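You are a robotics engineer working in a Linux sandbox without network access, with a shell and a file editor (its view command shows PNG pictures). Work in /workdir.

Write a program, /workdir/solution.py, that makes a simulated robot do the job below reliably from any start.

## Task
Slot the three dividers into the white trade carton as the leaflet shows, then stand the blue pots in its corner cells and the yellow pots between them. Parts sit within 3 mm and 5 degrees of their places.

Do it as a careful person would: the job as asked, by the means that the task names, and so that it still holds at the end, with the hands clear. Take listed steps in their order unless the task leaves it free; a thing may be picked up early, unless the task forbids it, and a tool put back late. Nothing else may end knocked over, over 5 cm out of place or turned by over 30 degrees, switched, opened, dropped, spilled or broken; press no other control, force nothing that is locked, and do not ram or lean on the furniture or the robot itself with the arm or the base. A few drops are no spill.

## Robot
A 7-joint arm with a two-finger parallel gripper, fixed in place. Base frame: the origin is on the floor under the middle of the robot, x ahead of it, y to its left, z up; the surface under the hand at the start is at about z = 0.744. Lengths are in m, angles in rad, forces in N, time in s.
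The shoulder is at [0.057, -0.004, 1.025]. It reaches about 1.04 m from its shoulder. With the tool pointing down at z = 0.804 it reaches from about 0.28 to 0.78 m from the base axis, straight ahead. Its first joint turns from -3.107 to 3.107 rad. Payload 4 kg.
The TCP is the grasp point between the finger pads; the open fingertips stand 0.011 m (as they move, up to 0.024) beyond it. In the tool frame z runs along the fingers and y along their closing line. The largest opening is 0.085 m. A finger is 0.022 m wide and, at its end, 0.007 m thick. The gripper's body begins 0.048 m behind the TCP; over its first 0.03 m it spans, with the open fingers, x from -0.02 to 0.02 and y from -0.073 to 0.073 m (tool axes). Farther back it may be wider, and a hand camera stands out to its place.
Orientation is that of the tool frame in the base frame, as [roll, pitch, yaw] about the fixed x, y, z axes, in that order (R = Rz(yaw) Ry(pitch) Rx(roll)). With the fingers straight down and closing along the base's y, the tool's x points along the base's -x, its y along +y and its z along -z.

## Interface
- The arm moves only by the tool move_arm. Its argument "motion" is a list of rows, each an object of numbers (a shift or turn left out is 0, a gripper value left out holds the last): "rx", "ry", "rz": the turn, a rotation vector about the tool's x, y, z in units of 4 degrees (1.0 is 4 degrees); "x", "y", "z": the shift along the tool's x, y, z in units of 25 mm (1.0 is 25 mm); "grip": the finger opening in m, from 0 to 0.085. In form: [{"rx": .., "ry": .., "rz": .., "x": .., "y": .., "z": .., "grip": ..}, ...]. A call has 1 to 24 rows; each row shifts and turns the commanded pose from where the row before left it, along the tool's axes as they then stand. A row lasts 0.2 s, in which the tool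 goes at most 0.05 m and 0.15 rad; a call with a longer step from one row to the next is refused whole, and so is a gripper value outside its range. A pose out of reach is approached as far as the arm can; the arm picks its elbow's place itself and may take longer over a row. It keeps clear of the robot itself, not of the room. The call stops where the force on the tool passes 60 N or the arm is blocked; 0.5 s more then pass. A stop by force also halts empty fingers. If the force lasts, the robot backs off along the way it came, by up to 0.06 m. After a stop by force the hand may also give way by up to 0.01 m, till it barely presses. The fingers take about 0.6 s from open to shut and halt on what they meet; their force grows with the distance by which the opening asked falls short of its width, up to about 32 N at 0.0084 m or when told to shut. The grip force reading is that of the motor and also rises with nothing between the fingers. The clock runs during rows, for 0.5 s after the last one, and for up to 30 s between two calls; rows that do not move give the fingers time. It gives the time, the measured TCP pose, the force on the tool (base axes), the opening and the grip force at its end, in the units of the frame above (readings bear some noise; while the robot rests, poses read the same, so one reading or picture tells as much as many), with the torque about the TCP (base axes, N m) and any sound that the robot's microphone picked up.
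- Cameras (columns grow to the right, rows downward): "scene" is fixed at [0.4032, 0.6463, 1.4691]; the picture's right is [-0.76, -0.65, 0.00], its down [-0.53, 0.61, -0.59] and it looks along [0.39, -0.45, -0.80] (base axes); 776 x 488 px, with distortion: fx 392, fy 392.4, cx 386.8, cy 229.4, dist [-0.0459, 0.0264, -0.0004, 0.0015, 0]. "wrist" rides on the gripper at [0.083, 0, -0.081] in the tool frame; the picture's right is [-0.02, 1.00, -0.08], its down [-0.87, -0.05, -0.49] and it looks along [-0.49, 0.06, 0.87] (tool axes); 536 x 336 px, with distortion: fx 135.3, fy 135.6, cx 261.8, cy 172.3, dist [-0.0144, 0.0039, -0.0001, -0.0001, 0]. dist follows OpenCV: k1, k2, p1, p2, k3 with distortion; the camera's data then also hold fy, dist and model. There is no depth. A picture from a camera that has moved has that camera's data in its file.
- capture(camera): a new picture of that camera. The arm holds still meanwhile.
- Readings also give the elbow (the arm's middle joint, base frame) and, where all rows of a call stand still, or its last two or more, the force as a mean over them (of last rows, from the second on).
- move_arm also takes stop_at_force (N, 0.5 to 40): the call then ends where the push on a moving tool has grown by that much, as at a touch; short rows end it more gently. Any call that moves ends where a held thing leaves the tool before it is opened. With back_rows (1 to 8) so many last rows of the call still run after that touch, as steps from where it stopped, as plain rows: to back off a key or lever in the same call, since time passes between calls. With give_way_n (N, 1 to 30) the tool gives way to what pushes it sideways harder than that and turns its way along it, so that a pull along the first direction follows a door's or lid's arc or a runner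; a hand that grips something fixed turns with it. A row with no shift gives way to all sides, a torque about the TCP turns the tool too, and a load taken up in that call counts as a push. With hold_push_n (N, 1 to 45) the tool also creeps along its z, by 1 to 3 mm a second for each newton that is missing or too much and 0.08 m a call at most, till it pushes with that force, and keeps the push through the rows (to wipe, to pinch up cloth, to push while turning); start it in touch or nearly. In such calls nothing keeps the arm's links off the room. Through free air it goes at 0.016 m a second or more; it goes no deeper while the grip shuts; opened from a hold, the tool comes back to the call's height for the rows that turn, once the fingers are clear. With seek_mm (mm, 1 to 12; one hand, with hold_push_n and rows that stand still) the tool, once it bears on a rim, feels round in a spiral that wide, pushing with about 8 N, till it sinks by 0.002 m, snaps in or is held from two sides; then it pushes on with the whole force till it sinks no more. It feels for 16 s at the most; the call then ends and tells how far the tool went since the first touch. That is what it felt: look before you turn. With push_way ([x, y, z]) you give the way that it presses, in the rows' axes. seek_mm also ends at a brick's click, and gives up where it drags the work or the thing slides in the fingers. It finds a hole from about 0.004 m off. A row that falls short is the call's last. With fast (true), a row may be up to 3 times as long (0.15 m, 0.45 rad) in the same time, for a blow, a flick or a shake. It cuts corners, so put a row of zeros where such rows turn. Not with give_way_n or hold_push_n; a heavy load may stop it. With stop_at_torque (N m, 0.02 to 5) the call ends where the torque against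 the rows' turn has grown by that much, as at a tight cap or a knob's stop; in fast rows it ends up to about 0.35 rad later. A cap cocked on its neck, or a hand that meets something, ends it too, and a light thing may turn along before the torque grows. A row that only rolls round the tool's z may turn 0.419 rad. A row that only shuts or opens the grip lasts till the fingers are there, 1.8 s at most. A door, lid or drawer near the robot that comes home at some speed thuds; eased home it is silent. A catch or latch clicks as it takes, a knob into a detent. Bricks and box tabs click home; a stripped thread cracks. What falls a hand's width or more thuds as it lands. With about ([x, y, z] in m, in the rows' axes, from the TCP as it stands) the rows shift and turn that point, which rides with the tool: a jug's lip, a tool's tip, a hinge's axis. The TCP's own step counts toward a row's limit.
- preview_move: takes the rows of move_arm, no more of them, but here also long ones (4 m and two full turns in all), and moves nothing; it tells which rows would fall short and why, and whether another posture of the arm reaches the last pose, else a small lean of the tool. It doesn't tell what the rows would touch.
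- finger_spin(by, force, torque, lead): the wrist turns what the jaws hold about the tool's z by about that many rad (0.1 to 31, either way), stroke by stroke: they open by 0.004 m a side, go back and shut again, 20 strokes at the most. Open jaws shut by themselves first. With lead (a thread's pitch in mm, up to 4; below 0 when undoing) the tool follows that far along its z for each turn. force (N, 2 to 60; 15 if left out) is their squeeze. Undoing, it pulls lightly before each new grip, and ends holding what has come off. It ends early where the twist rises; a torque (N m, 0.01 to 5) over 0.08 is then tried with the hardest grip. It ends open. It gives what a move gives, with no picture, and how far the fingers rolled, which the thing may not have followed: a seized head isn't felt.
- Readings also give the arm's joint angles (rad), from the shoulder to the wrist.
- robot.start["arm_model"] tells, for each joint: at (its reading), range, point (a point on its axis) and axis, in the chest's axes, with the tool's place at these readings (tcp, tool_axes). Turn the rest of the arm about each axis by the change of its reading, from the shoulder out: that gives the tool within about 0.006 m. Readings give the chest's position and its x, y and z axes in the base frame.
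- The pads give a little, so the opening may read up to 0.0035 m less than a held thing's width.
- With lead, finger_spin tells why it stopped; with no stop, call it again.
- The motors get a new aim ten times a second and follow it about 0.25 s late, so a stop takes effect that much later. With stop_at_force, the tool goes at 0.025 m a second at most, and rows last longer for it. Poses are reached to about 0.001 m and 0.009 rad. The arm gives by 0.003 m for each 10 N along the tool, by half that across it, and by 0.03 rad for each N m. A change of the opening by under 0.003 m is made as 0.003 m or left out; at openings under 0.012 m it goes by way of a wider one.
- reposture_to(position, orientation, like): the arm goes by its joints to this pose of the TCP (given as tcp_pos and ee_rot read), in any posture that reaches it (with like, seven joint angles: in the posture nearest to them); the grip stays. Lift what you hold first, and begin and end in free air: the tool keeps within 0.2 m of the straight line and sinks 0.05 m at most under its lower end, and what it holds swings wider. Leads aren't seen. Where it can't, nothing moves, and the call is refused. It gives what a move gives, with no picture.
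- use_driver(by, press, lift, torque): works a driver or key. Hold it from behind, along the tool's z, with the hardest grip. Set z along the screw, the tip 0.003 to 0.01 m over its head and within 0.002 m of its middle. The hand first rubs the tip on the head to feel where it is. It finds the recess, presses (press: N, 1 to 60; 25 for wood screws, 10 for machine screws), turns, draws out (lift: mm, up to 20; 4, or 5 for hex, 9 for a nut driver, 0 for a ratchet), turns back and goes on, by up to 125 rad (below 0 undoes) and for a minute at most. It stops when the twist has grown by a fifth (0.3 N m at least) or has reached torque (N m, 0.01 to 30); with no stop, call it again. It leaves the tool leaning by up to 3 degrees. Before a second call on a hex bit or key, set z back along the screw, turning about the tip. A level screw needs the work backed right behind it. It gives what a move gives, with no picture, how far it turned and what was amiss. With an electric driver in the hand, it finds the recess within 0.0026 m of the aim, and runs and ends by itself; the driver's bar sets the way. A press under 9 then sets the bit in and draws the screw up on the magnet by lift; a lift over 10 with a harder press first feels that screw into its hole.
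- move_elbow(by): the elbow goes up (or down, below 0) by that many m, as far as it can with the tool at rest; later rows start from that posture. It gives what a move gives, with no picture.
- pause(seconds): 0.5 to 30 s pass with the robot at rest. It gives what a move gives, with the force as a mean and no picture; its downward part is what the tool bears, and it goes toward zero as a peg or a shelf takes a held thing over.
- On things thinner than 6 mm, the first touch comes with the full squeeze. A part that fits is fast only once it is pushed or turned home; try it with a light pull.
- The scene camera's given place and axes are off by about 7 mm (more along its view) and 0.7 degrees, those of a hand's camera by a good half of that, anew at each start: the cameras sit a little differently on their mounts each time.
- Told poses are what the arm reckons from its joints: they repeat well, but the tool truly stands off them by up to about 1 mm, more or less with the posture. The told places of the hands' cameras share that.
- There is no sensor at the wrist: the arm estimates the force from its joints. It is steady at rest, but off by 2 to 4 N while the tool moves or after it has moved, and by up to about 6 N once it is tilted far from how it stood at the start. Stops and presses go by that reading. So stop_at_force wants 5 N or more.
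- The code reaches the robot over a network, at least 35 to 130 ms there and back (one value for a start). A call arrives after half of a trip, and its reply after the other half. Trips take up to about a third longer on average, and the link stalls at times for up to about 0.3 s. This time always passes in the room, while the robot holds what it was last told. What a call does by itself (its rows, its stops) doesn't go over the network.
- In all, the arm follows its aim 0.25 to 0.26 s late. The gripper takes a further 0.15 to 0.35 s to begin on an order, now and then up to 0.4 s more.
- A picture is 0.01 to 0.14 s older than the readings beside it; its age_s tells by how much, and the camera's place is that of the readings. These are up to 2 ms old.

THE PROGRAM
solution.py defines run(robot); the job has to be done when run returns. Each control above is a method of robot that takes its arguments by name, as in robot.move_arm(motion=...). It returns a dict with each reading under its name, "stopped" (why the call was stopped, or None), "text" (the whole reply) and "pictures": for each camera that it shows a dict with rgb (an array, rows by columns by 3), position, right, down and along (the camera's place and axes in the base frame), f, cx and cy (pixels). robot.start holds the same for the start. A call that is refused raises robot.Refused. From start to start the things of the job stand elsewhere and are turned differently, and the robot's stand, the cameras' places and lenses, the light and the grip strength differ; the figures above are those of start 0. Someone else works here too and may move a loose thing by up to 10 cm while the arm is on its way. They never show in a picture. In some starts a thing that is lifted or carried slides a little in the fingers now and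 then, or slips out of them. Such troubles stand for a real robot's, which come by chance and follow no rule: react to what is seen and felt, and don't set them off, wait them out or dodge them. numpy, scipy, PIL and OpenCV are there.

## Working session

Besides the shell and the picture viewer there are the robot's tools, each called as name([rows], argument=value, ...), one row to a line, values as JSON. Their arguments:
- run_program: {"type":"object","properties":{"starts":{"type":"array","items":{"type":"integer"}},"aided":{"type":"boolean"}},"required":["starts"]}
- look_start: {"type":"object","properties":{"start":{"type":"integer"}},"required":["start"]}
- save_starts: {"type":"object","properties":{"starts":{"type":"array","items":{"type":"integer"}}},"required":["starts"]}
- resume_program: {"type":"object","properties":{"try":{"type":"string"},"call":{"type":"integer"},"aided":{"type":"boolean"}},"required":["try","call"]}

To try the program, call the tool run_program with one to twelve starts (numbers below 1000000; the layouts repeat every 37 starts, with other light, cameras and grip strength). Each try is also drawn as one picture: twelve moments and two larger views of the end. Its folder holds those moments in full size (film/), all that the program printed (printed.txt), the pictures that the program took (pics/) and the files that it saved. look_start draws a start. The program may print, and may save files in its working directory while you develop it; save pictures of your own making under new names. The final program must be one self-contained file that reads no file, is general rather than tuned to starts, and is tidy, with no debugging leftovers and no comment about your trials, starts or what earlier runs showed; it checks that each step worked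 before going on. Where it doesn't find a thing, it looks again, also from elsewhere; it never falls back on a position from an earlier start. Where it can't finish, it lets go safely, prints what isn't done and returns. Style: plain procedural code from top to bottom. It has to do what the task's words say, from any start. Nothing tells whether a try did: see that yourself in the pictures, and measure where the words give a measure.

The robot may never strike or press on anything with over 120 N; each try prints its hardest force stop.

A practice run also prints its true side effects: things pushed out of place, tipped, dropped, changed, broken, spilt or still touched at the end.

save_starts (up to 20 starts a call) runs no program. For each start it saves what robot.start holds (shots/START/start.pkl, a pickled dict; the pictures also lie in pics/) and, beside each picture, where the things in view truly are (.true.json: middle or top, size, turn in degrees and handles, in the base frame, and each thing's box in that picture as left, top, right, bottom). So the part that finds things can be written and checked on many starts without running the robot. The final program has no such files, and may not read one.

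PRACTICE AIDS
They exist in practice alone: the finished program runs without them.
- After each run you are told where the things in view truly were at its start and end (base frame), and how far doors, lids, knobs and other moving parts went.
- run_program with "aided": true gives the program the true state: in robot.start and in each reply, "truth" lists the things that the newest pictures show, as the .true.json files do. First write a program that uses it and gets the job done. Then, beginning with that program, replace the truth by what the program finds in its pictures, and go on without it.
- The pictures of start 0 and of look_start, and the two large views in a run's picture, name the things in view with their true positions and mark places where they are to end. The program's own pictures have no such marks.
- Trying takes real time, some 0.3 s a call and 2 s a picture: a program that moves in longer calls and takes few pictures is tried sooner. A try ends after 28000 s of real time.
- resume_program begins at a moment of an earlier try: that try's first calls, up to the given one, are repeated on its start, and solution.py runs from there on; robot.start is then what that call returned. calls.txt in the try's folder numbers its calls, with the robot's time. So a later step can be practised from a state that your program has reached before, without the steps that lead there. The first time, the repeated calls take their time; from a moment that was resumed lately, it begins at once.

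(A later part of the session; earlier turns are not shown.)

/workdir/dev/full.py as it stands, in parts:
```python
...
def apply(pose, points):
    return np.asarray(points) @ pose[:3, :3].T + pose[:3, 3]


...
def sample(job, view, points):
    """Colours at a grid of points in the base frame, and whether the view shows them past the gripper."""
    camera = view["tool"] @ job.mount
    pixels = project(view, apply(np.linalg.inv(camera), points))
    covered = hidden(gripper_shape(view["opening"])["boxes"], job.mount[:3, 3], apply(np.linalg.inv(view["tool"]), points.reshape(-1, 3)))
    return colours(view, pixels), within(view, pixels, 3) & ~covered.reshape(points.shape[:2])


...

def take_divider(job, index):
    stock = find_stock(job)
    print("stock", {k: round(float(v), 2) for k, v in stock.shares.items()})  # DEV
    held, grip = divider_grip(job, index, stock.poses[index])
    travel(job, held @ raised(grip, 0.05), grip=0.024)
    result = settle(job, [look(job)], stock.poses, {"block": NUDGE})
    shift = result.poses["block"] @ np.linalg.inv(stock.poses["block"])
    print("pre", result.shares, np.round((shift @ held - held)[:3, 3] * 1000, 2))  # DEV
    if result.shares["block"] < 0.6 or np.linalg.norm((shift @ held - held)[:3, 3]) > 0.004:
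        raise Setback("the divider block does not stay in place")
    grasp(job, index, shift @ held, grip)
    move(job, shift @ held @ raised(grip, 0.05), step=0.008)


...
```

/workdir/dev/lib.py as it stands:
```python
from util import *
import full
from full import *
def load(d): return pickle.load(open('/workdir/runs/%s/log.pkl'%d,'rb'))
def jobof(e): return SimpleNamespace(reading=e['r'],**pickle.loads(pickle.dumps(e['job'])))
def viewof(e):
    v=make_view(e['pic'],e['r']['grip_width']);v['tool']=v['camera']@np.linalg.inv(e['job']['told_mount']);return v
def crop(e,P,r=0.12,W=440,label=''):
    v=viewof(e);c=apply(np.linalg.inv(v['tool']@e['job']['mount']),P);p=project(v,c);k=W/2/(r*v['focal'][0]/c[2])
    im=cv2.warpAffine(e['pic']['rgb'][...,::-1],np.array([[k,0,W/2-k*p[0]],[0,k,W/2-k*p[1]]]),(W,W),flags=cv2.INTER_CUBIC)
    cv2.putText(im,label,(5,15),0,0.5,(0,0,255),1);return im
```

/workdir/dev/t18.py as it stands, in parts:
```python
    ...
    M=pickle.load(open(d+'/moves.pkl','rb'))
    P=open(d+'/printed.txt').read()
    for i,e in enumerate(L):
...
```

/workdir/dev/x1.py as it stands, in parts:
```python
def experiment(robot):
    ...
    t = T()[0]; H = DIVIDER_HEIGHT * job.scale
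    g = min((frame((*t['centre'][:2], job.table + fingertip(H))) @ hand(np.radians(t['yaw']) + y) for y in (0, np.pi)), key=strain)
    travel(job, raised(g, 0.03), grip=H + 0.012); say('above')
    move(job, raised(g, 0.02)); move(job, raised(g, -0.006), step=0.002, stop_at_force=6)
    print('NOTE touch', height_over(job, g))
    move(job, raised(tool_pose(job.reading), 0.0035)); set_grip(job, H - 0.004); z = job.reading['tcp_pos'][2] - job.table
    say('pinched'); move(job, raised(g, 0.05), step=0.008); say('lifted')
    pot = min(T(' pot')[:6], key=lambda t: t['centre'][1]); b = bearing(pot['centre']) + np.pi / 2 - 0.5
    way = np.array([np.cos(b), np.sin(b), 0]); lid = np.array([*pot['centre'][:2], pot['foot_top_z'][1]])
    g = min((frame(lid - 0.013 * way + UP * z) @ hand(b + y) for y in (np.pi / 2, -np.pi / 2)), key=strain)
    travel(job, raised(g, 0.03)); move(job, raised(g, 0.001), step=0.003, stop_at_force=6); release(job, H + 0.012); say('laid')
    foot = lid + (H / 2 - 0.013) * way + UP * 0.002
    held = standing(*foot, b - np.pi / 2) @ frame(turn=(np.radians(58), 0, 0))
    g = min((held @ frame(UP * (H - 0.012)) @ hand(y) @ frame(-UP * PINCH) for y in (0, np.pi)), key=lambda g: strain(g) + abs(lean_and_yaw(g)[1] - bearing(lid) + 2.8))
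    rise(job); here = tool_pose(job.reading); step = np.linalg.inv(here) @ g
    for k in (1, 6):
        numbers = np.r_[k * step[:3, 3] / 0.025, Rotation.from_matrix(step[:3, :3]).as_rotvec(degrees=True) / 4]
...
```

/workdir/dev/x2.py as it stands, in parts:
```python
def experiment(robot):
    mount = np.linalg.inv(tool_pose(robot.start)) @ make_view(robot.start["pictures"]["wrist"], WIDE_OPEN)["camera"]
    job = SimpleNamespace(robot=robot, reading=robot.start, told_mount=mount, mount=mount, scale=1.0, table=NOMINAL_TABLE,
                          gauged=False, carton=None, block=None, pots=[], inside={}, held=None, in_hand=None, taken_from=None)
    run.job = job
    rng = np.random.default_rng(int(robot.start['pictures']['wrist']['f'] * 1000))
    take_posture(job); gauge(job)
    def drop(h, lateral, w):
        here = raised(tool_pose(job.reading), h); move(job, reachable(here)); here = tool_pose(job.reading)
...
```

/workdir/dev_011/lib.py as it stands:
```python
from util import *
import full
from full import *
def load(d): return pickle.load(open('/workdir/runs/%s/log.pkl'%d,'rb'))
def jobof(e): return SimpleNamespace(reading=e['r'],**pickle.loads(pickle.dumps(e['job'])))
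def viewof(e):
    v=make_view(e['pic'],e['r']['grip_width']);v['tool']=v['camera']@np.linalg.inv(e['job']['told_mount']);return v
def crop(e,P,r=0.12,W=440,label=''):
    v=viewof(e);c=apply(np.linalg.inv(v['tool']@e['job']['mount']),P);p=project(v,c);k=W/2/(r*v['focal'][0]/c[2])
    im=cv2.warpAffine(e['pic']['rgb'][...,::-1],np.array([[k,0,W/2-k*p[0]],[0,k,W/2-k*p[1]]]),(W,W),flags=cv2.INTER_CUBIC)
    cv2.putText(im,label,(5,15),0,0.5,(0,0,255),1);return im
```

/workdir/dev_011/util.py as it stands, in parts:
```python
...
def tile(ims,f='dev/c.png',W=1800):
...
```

run_program(starts=[5,12,20,27,30,31,32,34,35,8], aided=true)

```text
start 5: the program ran to its end; ended at 248 s after 162 calls; force stops 0; side effects: none; picture: runs/014_start5/film.png
truly, at the start (base frame, m): white trade carton middle [0.629, 0.136, 0.767], turned -101.0 degrees; long divider middle [0.532, 0.27, 0.771], turned 97.0 degrees; short divider middle [0.492, 0.266, 0.771], turned 97.0 degrees; short divider middle [0.453, 0.261, 0.771], turned 97.0 degrees; blue tab pot middle [0.484, -0.056, 0.78], turned -93.0 degrees; blue tab pot middle [0.582, -0.112, 0.78], turned 64.0 degrees; blue tab pot middle [0.589, -0.187, 0.78], turned 74.0 degrees; blue tab pot middle [0.492, -0.138, 0.78], turned -105.0 degrees; yellow sleeve pot middle [0.552, -0.053, 0.78], turned 171.0 degrees; yellow sleeve pot middle [0.535, -0.207, 0.78], turned -114.0 degrees; divider block middle [0.492, 0.266, 0.748], turned -83.0 degrees; grey pot tray middle [0.542, -0.127, 0.745], turned -78.0 degrees; trade pack leaflet middle [0.836, -0.024, 0.871], turned -84.0 degrees
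truly, at the end (base frame, m): white trade carton middle [0.629, 0.136, 0.767], turned -101.0 degrees; long divider middle [0.521, 0.265, 0.759], turned 96.0 degrees; short divider middle [0.49, 0.265, 0.771], turned 97.0 degrees; short divider middle [0.453, 0.261, 0.771], turned 97.0 degrees; blue tab pot middle [0.524, -0.084, 0.763], turned -155.0 degrees; blue tab pot middle [0.585, -0.115, 0.78], turned 56.0 degrees; blue tab pot middle [0.589, -0.187, 0.78], turned 74.0 degrees; blue tab pot middle [0.492, -0.144, 0.78], turned -115.0 degrees; yellow sleeve pot middle [0.557, -0.052, 0.78], turned 169.0 degrees; yellow sleeve pot middle [0.535, -0.207, 0.78], turned -114.0 degrees; grey pot tray middle [0.542, -0.126, 0.745], turned -78.0 degrees; trade pack leaflet middle [0.836, -0.024, 0.871], turned -84.0 degrees; grid bar middle [0.58, -0.462, 0.759], turned -92.0 degrees; grid bar middle [0.539, -0.461, 0.759], turned -92.0 degrees; grid bar middle [0.62, -0.464, 0.759], turned -92.0 degrees; bar rest middle [0.599, -0.463, 0.749], turned -92.0 degrees

start 12: the program ran to its end; ended at 317 s after 193 calls; force stops 0; side effects: none; picture: runs/014_start12/film.png
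truly, at the start (base frame, m): white trade carton middle [0.63, 0.055, 0.766], turned -138.0 degrees; long divider middle [0.654, 0.288, 0.77], turned 80.0 degrees; short divider middle [0.616, 0.295, 0.77], turned 80.0 degrees; short divider middle [0.577, 0.302, 0.77], turned 80.0 degrees; blue tab pot middle [0.42, -0.071, 0.779], turned -158.0 degrees; blue tab pot middle [0.485, -0.161, 0.779], turned 53.0 degrees; blue tab pot middle [0.47, -0.242, 0.779], turned 128.0 degrees; blue tab pot middle [0.397, -0.141, 0.779], turned -62.0 degrees; yellow sleeve pot middle [0.49, -0.099, 0.779], turned 64.0 degrees; yellow sleeve pot middle [0.39, -0.223, 0.779], turned -120.0 degrees; green knob middle [0.307, -0.357, 0.755], turned 77.0 degrees; grid bar middle [0.466, -0.484, 0.76], turned -71.0 degrees; grid bar middle [0.508, -0.47, 0.76], turned -71.0 degrees; grid bar middle [0.424, -0.498, 0.76], turned -71.0 degrees; grid bar middle [0.549, -0.456, 0.76], turned -71.0 degrees; bar rest middle [0.486, -0.477, 0.749], turned -71.0 degrees
truly, at the end (base frame, m): white trade carton middle [0.63, 0.055, 0.766], turned -138.0 degrees; long divider middle [0.654, 0.287, 0.77], turned 80.0 degrees; short divider middle [0.615, 0.294, 0.77], turned 80.0 degrees; short divider middle [0.577, 0.302, 0.77], turned 80.0 degrees; blue tab pot middle [0.416, -0.071, 0.779], turned -161.0 degrees; blue tab pot middle [0.488, -0.161, 0.779], turned 47.0 degrees; blue tab pot middle [0.47, -0.242, 0.779], turned 128.0 degrees; blue tab pot middle [0.397, -0.141, 0.779], turned -62.0 degrees; yellow sleeve pot middle [0.686, -0.118, 0.758], turned 3.0 degrees; yellow sleeve pot middle [0.39, -0.223, 0.779], turned -120.0 degrees; divider block middle [0.616, 0.295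, 0.747], turned -100.0 degrees; new heater bar middle [0.683, 0.431, 0.759], turned -103.0 degrees; spares board middle [0.69, 0.462, 0.746], turned -103.0 degrees; new cover middle [0.697, 0.493, 0.755], turned -103.0 degrees

start 20: the program ran to its end; ended at 281 s after 178 calls; force stops 0; side effects: none; picture: runs/014_start20/film.png
truly, at the start (base frame, m): white trade carton middle [0.557, 0.234, 0.759], turned -96.0 degrees; long divider middle [0.393, 0.375, 0.764], turned 116.0 degrees; short divider middle [0.358, 0.358, 0.764], turned 116.0 degrees; short divider middle [0.324, 0.341, 0.764], turned 116.0 degrees; blue tab pot middle [0.446, 0.044, 0.773], turned -13.0 degrees; blue tab pot middle [0.525, -0.012, 0.773], turned -40.0 degrees; blue tab pot middle [0.534, -0.101, 0.773], turned 42.0 degrees; blue tab pot middle [0.43, -0.028, 0.773], turned -81.0 degrees; yellow sleeve pot middle [0.502, 0.058, 0.773], turned -33.0 degrees; yellow sleeve pot middle [0.457, -0.112, 0.773], turned 151.0 degrees; grey pot tray middle [0.48, -0.025, 0.738], turned -82.0 degrees; green knob middle [0.432, -0.304, 0.749], turned 108.0 degrees; grid bar middle [0.707, -0.279, 0.755], turned -36.0 degrees; grid bar middle [0.682, -0.314, 0.755], turned -36.0 degrees; grid bar middle [0.654, -0.352, 0.755], turned -36.0 degrees; bar rest middle [0.668, -0.333, 0.743], turned -36.0 degrees
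truly, at the end (base frame, m): white trade carton middle [0.557, 0.234, 0.759], turned -96.0 degrees; long divider middle [0.376, 0.365, 0.762], turned 116.0 degrees; short divider middle [0.356, 0.357, 0.764], turned 116.0 degrees; short divider middle [0.324, 0.341, 0.764], turned 116.0 degrees; blue tab pot middle [0.457, 0.062, 0.773], turned -2.0 degrees; blue tab pot middle [0.525, 0.0, 0.773], turned -45.0 degrees; blue tab pot middle [0.534, -0.101, 0.773], turned 42.0 degrees; blue tab pot middle [0.43, -0.028, 0.773], turned -81.0 degrees; yellow sleeve pot middle [0.504, 0.056, 0.773], turned -23.0 degrees; yellow sleeve pot middle [0.457, -0.112, 0.773], turned 151.0 degrees; divider block middle [0.358, 0.358, 0.741], turned -64.0 degrees; trade pack leaflet middle [0.797, 0.175, 0.864], turned -75.0 degrees; bag sealer leaflet middle [0.68, 0.623, 0.864], turned -73.0 degrees; grey pot tray middle [0.48, -0.025, 0.738], turned -82.0 degrees

start 27: the program ran to its end; ended at 316 s after 201 calls; force stops 0; side effects: none; picture: runs/014_start27/film.png
truly, at the start (base frame, m): white trade carton middle [0.639, 0.038, 0.777], turned -66.0 degrees; long divider middle [0.657, 0.303, 0.782], turned 138.0 degrees; short divider middle [0.631, 0.275, 0.782], turned 138.0 degrees; short divider middle [0.606, 0.247, 0.782], turned 138.0 degrees; blue tab pot middle [0.481, -0.111, 0.791], turned 96.0 degrees; blue tab pot middle [0.564, -0.183, 0.791], turned 81.0 degrees; blue tab pot middle [0.568, -0.252, 0.791], turned 39.0 degrees; blue tab pot middle [0.501, -0.183, 0.791], turned 96.0 degrees; yellow sleeve pot middle [0.555, -0.109, 0.791], turned 70.0 degrees; yellow sleeve pot middle [0.503, -0.266, 0.791], turned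 -82.0 degrees; new heater bar middle [0.594, 0.458, 0.771], turned -82.0 degrees; divider block middle [0.631, 0.275, 0.759], turned -42.0 degrees; spares board middle [0.59, 0.489, 0.758], turned -82.0 degrees; new cover middle [0.585, 0.52, 0.767], turned -82.0 degrees
truly, at the end (base frame, m): white trade carton middle [0.639, 0.038, 0.777], turned -66.0 degrees; long divider middle [0.615, 0.202, 0.793], turned 136.0 degrees; short divider middle [0.61, 0.2, 0.791], turned 136.0 degrees; short divider middle [0.602, 0.159, 0.774], turned 132.0 degrees; blue tab pot middle [0.469, -0.164, 0.78], turned 109.0 degrees; blue tab pot middle [0.564, -0.175, 0.791], turned 77.0 degrees; blue tab pot middle [0.568, -0.252, 0.791], turned 39.0 degrees; blue tab pot middle [0.504, -0.186, 0.791], turned 100.0 degrees; yellow sleeve pot middle [0.547, -0.109, 0.791], turned 72.0 degrees; yellow sleeve pot middle [0.503, -0.266, 0.791], turned -82.0 degrees; grey pot tray middle [0.527, -0.191, 0.756], turned -89.0 degrees; green knob middle [0.448, -0.397, 0.767], turned 80.0 degrees; grid bar middle [0.585, -0.43, 0.771], turned -117.0 degrees; comb board middle [0.433, -0.478, 0.757], turned -100.0 degrees; black comb middle [0.392, -0.494, 0.766], turned 170.0 degrees; grid bar middle [0.623, -0.45, 0.771], turned -117.0 degrees

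start 30: the program ran to its end; ended at 307 s after 207 calls; force stops 0; side effects: none; picture: runs/014_start30/film.png
truly, at the start (base frame, m): white trade carton middle [0.664, 0.161, 0.769], turned -99.0 degrees; long divider middle [0.61, 0.369, 0.773], turned 130.0 degrees; short divider middle [0.581, 0.345, 0.773], turned 130.0 degrees; short divider middle [0.552, 0.32, 0.773], turned 130.0 degrees; blue tab pot middle [0.575, -0.002, 0.782], turned 13.0 degrees; blue tab pot middle [0.65, -0.07, 0.782], turned 178.0 degrees; blue tab pot middle [0.656, -0.146, 0.782], turned 171.0 degrees; blue tab pot middle [0.578, -0.068, 0.782], turned 154.0 degrees; yellow sleeve pot middle [0.639, 0.024, 0.782], turned -102.0 degrees; yellow sleeve pot middle [0.594, -0.135, 0.782], turned 157.0 degrees; grey pot tray middle [0.617, -0.06, 0.748], turned -86.0 degrees; green knob middle [0.478, -0.299, 0.76], turned 95.0 degrees
truly, at the end (base frame, m): white trade carton middle [0.664, 0.161, 0.769], turned -99.0 degrees; long divider middle [0.636, 0.382, 0.754], turned 130.0 degrees; short divider middle [0.583, 0.341, 0.779], turned 129.0 degrees; short divider middle [0.552, 0.319, 0.773], turned 129.0 degrees; blue tab pot middle [0.581, 0.007, 0.782], turned 14.0 degrees; blue tab pot middle [0.65, -0.07, 0.782], turned 178.0 degrees; blue tab pot middle [0.656, -0.146, 0.782], turned 171.0 degrees; blue tab pot middle [0.57, -0.11, 0.766], turned 173.0 degrees; yellow sleeve pot middle [0.635, 0.032, 0.782], turned -97.0 degrees; yellow sleeve pot middle [0.615, -0.144, 0.782], turned 160.0 degrees; divider block middle [0.58, 0.344, 0.751], turned -50.0 degrees; new heater bar middle [0.579, 0.545, 0.764], turned -94.0 degrees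; spares board middle [0.581, 0.578, 0.751], turned -94.0 degrees; new cover middle [0.583, 0.61, 0.759], turned -94.0 degrees
truly, parts that move: bag sealer arm turns from 0 (shut) to 108 (open) degrees: 108 at the start, 108 to 108 on the way, 108 at the end

start 31: the program ran to its end; ended at 317 s after 199 calls; force stops 0; side effects: none; picture: runs/014_start31/film.png
truly, at the start (base frame, m): white trade carton middle [0.685, 0.221, 0.774], turned -25.0 degrees; long divider middle [0.652, 0.448, 0.779], turned 89.0 degrees; short divider middle [0.612, 0.449, 0.779], turned 89.0 degrees; short divider middle [0.573, 0.449, 0.779], turned 89.0 degrees; blue tab pot middle [0.64, 0.055, 0.788], turned 15.0 degrees; blue tab pot middle [0.676, -0.029, 0.788], turned 92.0 degrees; blue tab pot middle [0.664, -0.114, 0.788], turned -99.0 degrees; blue tab pot middle [0.615, -0.01, 0.788], turned -126.0 degrees; yellow sleeve pot middle [0.695, 0.028, 0.788], turned -42.0 degrees; yellow sleeve pot middle [0.588, -0.11, 0.788], turned -106.0 degrees; grey pot tray middle [0.645, -0.031, 0.753], turned -104.0 degrees; divider block middle [0.612, 0.449, 0.755], turned -91.0 degrees
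truly, at the end (base frame, m): white trade carton middle [0.685, 0.221, 0.774], turned -25.0 degrees; long divider middle [0.66, 0.467, 0.747], turned 94.0 degrees; short divider middle [0.65, 0.459, 0.75], turned 91.0 degrees; short divider middle [0.523, 0.445, 0.779], turned 92.0 degrees; blue tab pot middle [0.643, 0.032, 0.771], turned -11.0 degrees; blue tab pot middle [0.692, -0.085, 0.777], turned 166.0 degrees; blue tab pot middle [0.661, -0.116, 0.788], turned -99.0 degrees; blue tab pot middle [0.608, -0.025, 0.788], turned -125.0 degrees; yellow sleeve pot middle [0.694, 0.03, 0.788], turned -38.0 degrees; yellow sleeve pot middle [0.588, -0.11, 0.788], turned -106.0 degrees; grey pot tray middle [0.645, -0.031, 0.753], turned -104.0 degrees; grid bar middle [0.637, -0.334, 0.767], turned -102.0 degrees; grid bar middle [0.597, -0.326, 0.767], turned -102.0 degrees; grid bar middle [0.677, -0.343, 0.767], turned -102.0 degrees; bar rest middle [0.656, -0.338, 0.756], turned -102.0 degrees; grid bar middle [0.717, -0.351, 0.767], turned -102.0 degrees
truly, parts that move: bag sealer arm turns from 0 (shut) to 108 (open) degrees: 108 at the start, 108 to 108 on the way, 108 at the end

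start 32: the program ran to its end; ended at 375 s after 239 calls; force stops 0; side effects: none; picture: runs/014_start32/film.png
truly, at the start (base frame, m): white trade carton middle [0.64, -0.084, 0.761], turned 148.0 degrees; long divider middle [0.662, 0.124, 0.765], turned -112.0 degrees; short divider middle [0.628, 0.138, 0.765], turned 67.0 degrees; short divider middle [0.594, 0.152, 0.765], turned 67.0 degrees; blue tab pot middle [0.515, -0.199, 0.774], turned 22.0 degrees; blue tab pot middle [0.536, -0.307, 0.774], turned -140.0 degrees; blue tab pot middle [0.49, -0.368, 0.774], turned 105.0 degrees; blue tab pot middle [0.473, -0.255, 0.774], turned -102.0 degrees; yellow sleeve pot middle [0.6, -0.243, 0.774], turned -108.0 degrees; yellow sleeve pot middle [0.448, -0.332, 0.774], turned 159.0 degrees; divider block middle [0.628, 0.138, 0.743], turned -113.0 degrees; new heater bar middle [0.682, 0.35, 0.755], turned -95.0 degrees; spares board middle [0.685, 0.381, 0.743], turned -95.0 degrees; new cover middle [0.688, 0.412, 0.751], turned -95.0 degrees; teal bag sealer middle [0.734, 0.525, 0.791], turned -95.0 degrees
truly, at the end (base frame, m): white trade carton middle [0.64, -0.084, 0.761], turned 148.0 degrees; blue tab pot middle [0.52, -0.195, 0.774], turned 26.0 degrees; blue tab pot middle [0.529, -0.357, 0.762], turned -169.0 degrees; blue tab pot middle [0.487, -0.369, 0.774], turned 104.0 degrees; blue tab pot middle [0.473, -0.255, 0.774], turned -102.0 degrees; yellow sleeve pot middle [0.542, -0.232, 0.758], turned -37.0 degrees; yellow sleeve pot middle [0.448, -0.332, 0.774], turned 159.0 degrees; grey pot tray middle [0.513, -0.289, 0.74], turned -127.0 degrees; trade pack leaflet middle [0.833, -0.259, 0.866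], turned -97.0 degrees; green knob middle [0.344, -0.509, 0.752], turned 78.0 degrees; grid bar middle [0.603, -0.559, 0.757], turned -76.0 degrees; grid bar middle [0.56, -0.57, 0.757], turned -76.0 degrees; grid bar middle [0.516, -0.581, 0.757], turned -76.0 degrees; bar rest middle [0.537, -0.575, 0.746], turned -76.0 degrees; grid bar middle [0.472, -0.591, 0.757], turned -76.0 degrees; comb board middle [0.326, -0.59, 0.742], turned -102.0 degrees

start 34: the program ran to its end; ended at 312 s after 208 calls; force stops 0; side effects: none; picture: runs/014_start34/film.png
truly, at the start (base frame, m): white trade carton middle [0.538, 0.31, 0.773], turned -94.0 degrees; long divider middle [0.509, 0.518, 0.778], turned 105.0 degrees; short divider middle [0.472, 0.508, 0.778], turned 105.0 degrees; short divider middle [0.435, 0.498, 0.778], turned 105.0 degrees; blue tab pot middle [0.401, 0.148, 0.786], turned 167.0 degrees; blue tab pot middle [0.484, 0.098, 0.786], turned -117.0 degrees; blue tab pot middle [0.496, 0.007, 0.786], turned 92.0 degrees; blue tab pot middle [0.414, 0.077, 0.786], turned -131.0 degrees; yellow sleeve pot middle [0.459, 0.181, 0.786], turned -27.0 degrees; yellow sleeve pot middle [0.418, -0.007, 0.786], turned 128.0 degrees; divider block middle [0.472, 0.508, 0.755], turned -75.0 degrees; new heater bar middle [0.396, 0.703, 0.767], turned -64.0 degrees
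truly, at the end (base frame, m): white trade carton middle [0.538, 0.31, 0.773], turned -94.0 degrees; long divider middle [0.508, 0.519, 0.778], turned 105.0 degrees; short divider middle [0.472, 0.508, 0.778], turned 105.0 degrees; short divider middle [0.442, 0.491, 0.789], turned 105.0 degrees; blue tab pot middle [0.398, 0.152, 0.786], turned 171.0 degrees; blue tab pot middle [0.488, 0.105, 0.786], turned -109.0 degrees; blue tab pot middle [0.496, 0.007, 0.786], turned 92.0 degrees; blue tab pot middle [0.414, 0.077, 0.786], turned -131.0 degrees; yellow sleeve pot middle [0.477, 0.162, 0.77], turned 21.0 degrees; yellow sleeve pot middle [0.418, -0.007, 0.786], turned 128.0 degrees; trade pack leaflet middle [0.742, 0.263, 0.878], turned -78.0 degrees; divider block middle [0.472, 0.508, 0.755], turned -75.0 degrees; grey pot tray middle [0.448, 0.081, 0.752], turned -75.0 degrees
truly, parts that move: bag sealer arm turns from 0 (shut) to 108 (open) degrees: 108 at the start, 108 to 108 on the way, 108 at the end

start 35: the program ran to its end; ended at 319 s after 199 calls; force stops 0; side effects: none; picture: runs/014_start35/film.png
truly, at the start (base frame, m): white trade carton middle [0.669, 0.155, 0.772], turned -89.0 degrees; long divider middle [0.607, 0.351, 0.776], turned 99.0 degrees; short divider middle [0.57, 0.345, 0.776], turned -80.0 degrees; short divider middle [0.532, 0.339, 0.776], turned 99.0 degrees; blue tab pot middle [0.677, 0.022, 0.785], turned 129.0 degrees; blue tab pot middle [0.748, -0.078, 0.785], turned -169.0 degrees; blue tab pot middle [0.765, -0.138, 0.785], turned 171.0 degrees; blue tab pot middle [0.679, -0.059, 0.785], turned 59.0 degrees; yellow sleeve pot middle [0.745, 0.011, 0.785], turned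 167.0 degrees; yellow sleeve pot middle [0.677, -0.138, 0.785], turned 170.0 degrees; divider block middle [0.57, 0.345, 0.753], turned -81.0 degrees; grey pot tray middle [0.713, -0.065, 0.751], turned -89.0 degrees
truly, at the end (base frame, m): white trade carton middle [0.667, 0.18, 0.772], turned -93.0 degrees; long divider middle [0.586, 0.339, 0.769], turned 102.0 degrees; short divider middle [0.576, 0.338, 0.788], turned -75.0 degrees; short divider middle [0.492, 0.328, 0.776], turned 100.0 degrees; blue tab pot middle [0.615, 0.085, 0.765], turned -98.0 degrees; blue tab pot middle [0.744, -0.069, 0.785], turned -171.0 degrees; blue tab pot middle [0.762, -0.113, 0.785], turned 169.0 degrees; blue tab pot middle [0.679, -0.059, 0.785], turned 59.0 degrees; yellow sleeve pot middle [0.766, -0.03, 0.773], turned -148.0 degrees; yellow sleeve pot middle [0.677, -0.138, 0.785], turned 170.0 degrees; divider block middle [0.529, 0.337, 0.753], turned -80.0 degrees; new heater bar middle [0.582, 0.525, 0.766], turned -104.0 degrees; spares board middle [0.589, 0.555, 0.753], turned -104.0 degrees; new cover middle [0.597, 0.586, 0.761], turned -104.0 degrees
truly, parts that move: bag sealer arm turns from 0 (shut) to 108 (open) degrees: 108 at the start, 108 to 108 on the way, 108 at the end

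start 8: the program ran to its end; ended at 317 s after 203 calls; force stops 0; side effects: none; picture: runs/014_start8/film.png
truly, at the start (base frame, m): white trade carton middle [0.513, 0.284, 0.761], turned -94.0 degrees; long divider middle [0.472, 0.496, 0.766], turned 104.0 degrees; short divider middle [0.434, 0.487, 0.766], turned 104.0 degrees; short divider middle [0.397, 0.478, 0.766], turned 104.0 degrees; blue tab pot middle [0.482, 0.036, 0.775], turned 100.0 degrees; blue tab pot middle [0.568, 0.001, 0.775], turned -44.0 degrees; blue tab pot middle [0.608, -0.067, 0.775], turned 104.0 degrees; blue tab pot middle [0.491, -0.041, 0.775], turned -180.0 degrees; yellow sleeve pot middle [0.546, 0.062, 0.775], turned 72.0 degrees; yellow sleeve pot middle [0.506, -0.095, 0.775], turned -37.0 degrees; divider block middle [0.434, 0.487, 0.742], turned -76.0 degrees; new heater bar middle [0.379, 0.623, 0.753], turned -71.0 degrees
truly, at the end (base frame, m): white trade carton middle [0.513, 0.284, 0.761], turned -94.0 degrees; long divider middle [0.47, 0.496, 0.766], turned 104.0 degrees; short divider middle [0.435, 0.476, 0.772], turned 104.0 degrees; short divider middle [0.393, 0.475, 0.766], turned 103.0 degrees; blue tab pot middle [0.488, 0.028, 0.775], turned 105.0 degrees; blue tab pot middle [0.571, 0.004, 0.775], turned -45.0 degrees; blue tab pot middle [0.608, -0.067, 0.775], turned 104.0 degrees; blue tab pot middle [0.491, -0.041, 0.775], turned -180.0 degrees; yellow sleeve pot middle [0.545, 0.063, 0.775], turned 73.0 degrees; yellow sleeve pot middle [0.506, -0.095, 0.775], turned -37.0 degrees; divider block middle [0.433, 0.486, 0.742], turned -77.0 degrees; trade pack leaflet middle [0.789, 0.162, 0.865], turned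 -80.0 degrees; grey pot tray middle [0.537, -0.017, 0.74], turned -74.0 degrees; new heater bar middle [0.379, 0.623, 0.753], turned -71.0 degrees; bag sealer leaflet middle [0.698, 0.63, 0.865], turned -76.0 degrees
truly, parts that move: bag sealer arm turns from 0 (shut) to 108 (open) degrees: 108 at the start, 108 to 108 on the way, 108 at the end
```

```bash
cd /workdir; cat > dev/t19.py <<'E'
from lib import *
ims=[]
for d in sorted(glob.glob('runs/014_*')):
    L=load(d[5:])
    I=[i for i,e in enumerate(L) if e['tag']=='experiment' and L[i-1]['tag'].endswith('take_divider')]
    for i in I:
        e=L[i+1];old=[t['centre'] for t in L[i-1]['truth'] if t['name'].endswith('divider')]
        t=max([t for t in e['truth'] if t['name'].endswith('divider')],key=lambda t:min(np.linalg.norm(np.subtract(t['centre'],o)) for o in old))
        ims.append(crop(e,np.array(t['centre']),0.12,230,'%s:%d T%d z%d'%(d[14:],i,t['tilt'],(t['foot_top_z'][0]-e['job']['table'])*1000)))
    print(d[9:],[(t['name'][0],t['tilt'],round((t['centre'][2]-e['job']['table'])*1000)) for t in L[-2]['truth'] if t['name'].endswith('pot') and t['tilt']>3],[l[8:] for l in open(d+'/printed.txt') if l.startswith(('SETB','CRASH'))])
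tile(ims,W=1400)
E
python dev/t19.py
```

```text
start12 [('y', 89, 22)] ['the divider block does not stay in place\n']
start20 [] ['the divider block does not stay in place\n', 'the divider block does not stay in place\n']
start27 [('b', 78, 31)] ['the part is not in the fingers\n']
start30 [('b', 89, 25)] []
start31 [('b', 89, 26), ('b', 79, 32)] ['the part is not in the fingers\n']
start32 [('b', 82, 29), ('y', 89, 25)] []
start34 [('y', 89, 26)] []
start35 [('b', 89, 22), ('y', 81, 30)] ['the part is not in the fingers\n']
start5 [('b', 90, 26)] ['the divider block does not stay in place\n', 'the divider block does not stay in place\n', 'the part is not in the fingers\n']
start8 [] []
```

View /workdir/dev/c.png

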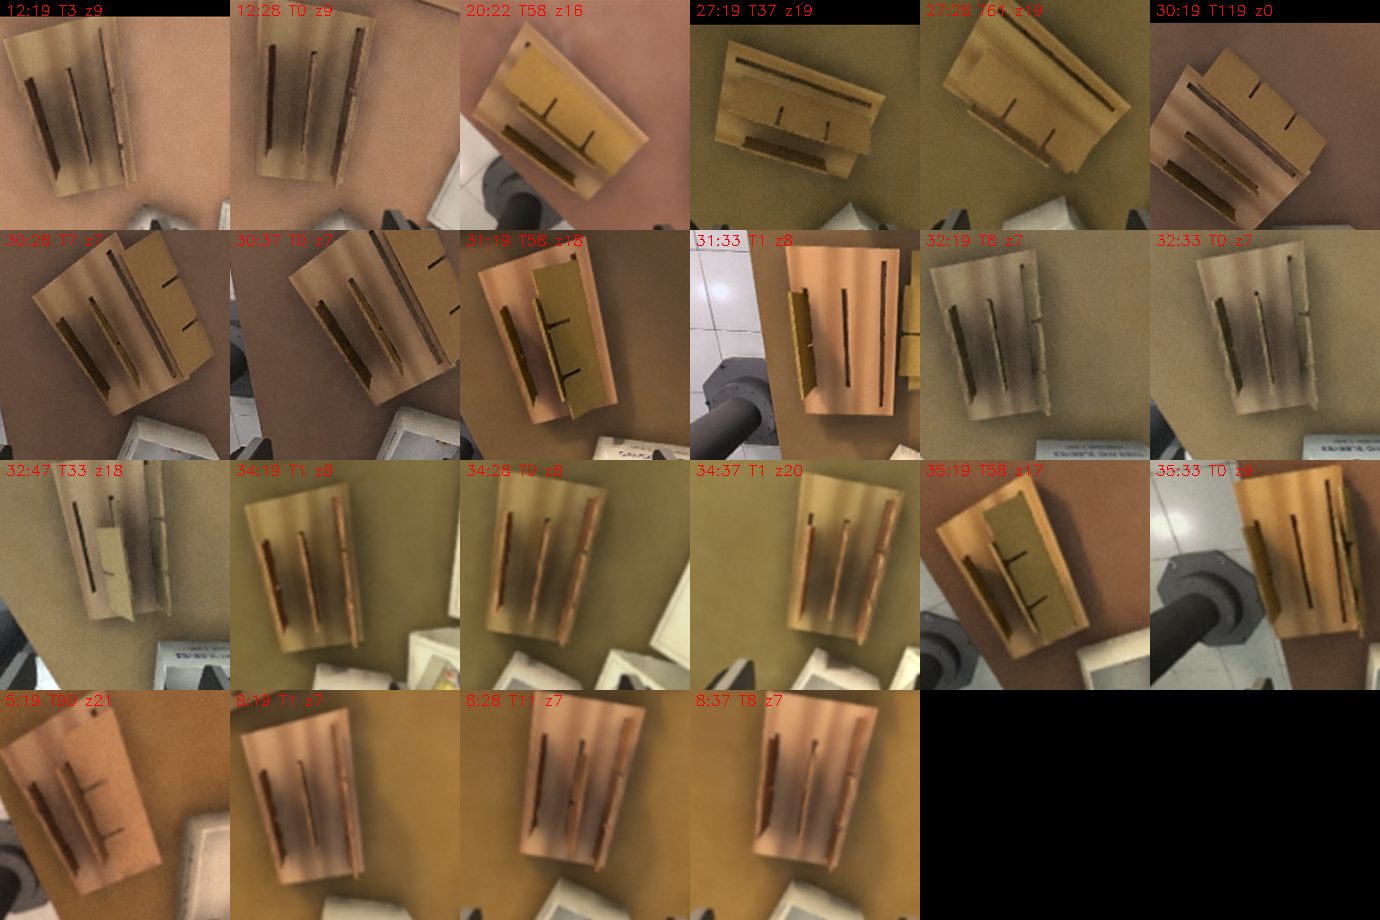

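```bash
cd /workdir; cat > dev/t20.py <<'E'
from lib import *
ims=[]
for d,i in [(12,19),(27,19),(30,19),(5,19),(32,47),(34,37)]:
    L=load('014_start%d'%d);job=jobof(L[i])
    for k in range(4):
        a,b=viewof(L[i-5+k]),viewof(L[i+k])
        x,y=np.meshgrid(np.arange(-115,115)*.001,np.arange(-85,85)*.001)
        G=apply(job.block,np.dstack([x,y,x*0+.02]))
        A,B=[cv2.GaussianBlur(sample(job,v,G)[0],(0,0),1.5) for v in(a,b)]
        gain=np.median(B/np.maximum(A,1),axis=(0,1))
        if k==0: print(d,(b['tool']-a['tool'])[:3,3]*1000,gain)
        ims.append((128+(B-A*gain)*4).clip(0,255).astype(np.uint8)[...,::-1])
tile(ims,W=930)
E
python dev/t20.py; grep -B3 SETBACK runs/014_start12/printed.txt | cut -c1-150
```

```text
12 [-0.11 -0.49 -0.09] [1.04 1.05 1.05]
27 [ 0.32 -0.81  0.23] [1.06 1.06 1.06]
30 [-0.06 -0.82 -0.2 ] [1.03 1.03 1.02]
5 [ 0.46 -0.34  0.25] [0.97 0.97 0.97]
32 [0.36 0.77 0.23] [1.07 1.07 1.08]
34 [-0.65  0.88 -1.18] [0.91 0.9  0.9 ]
stock {2: 0.66}
[103] pic 36 experiment/take_divider t=184
pre {'block': np.float64(0.5630748179262262)} [-0.43  0.16  0.  ]
SETBACK the divider block does not stay in place
```

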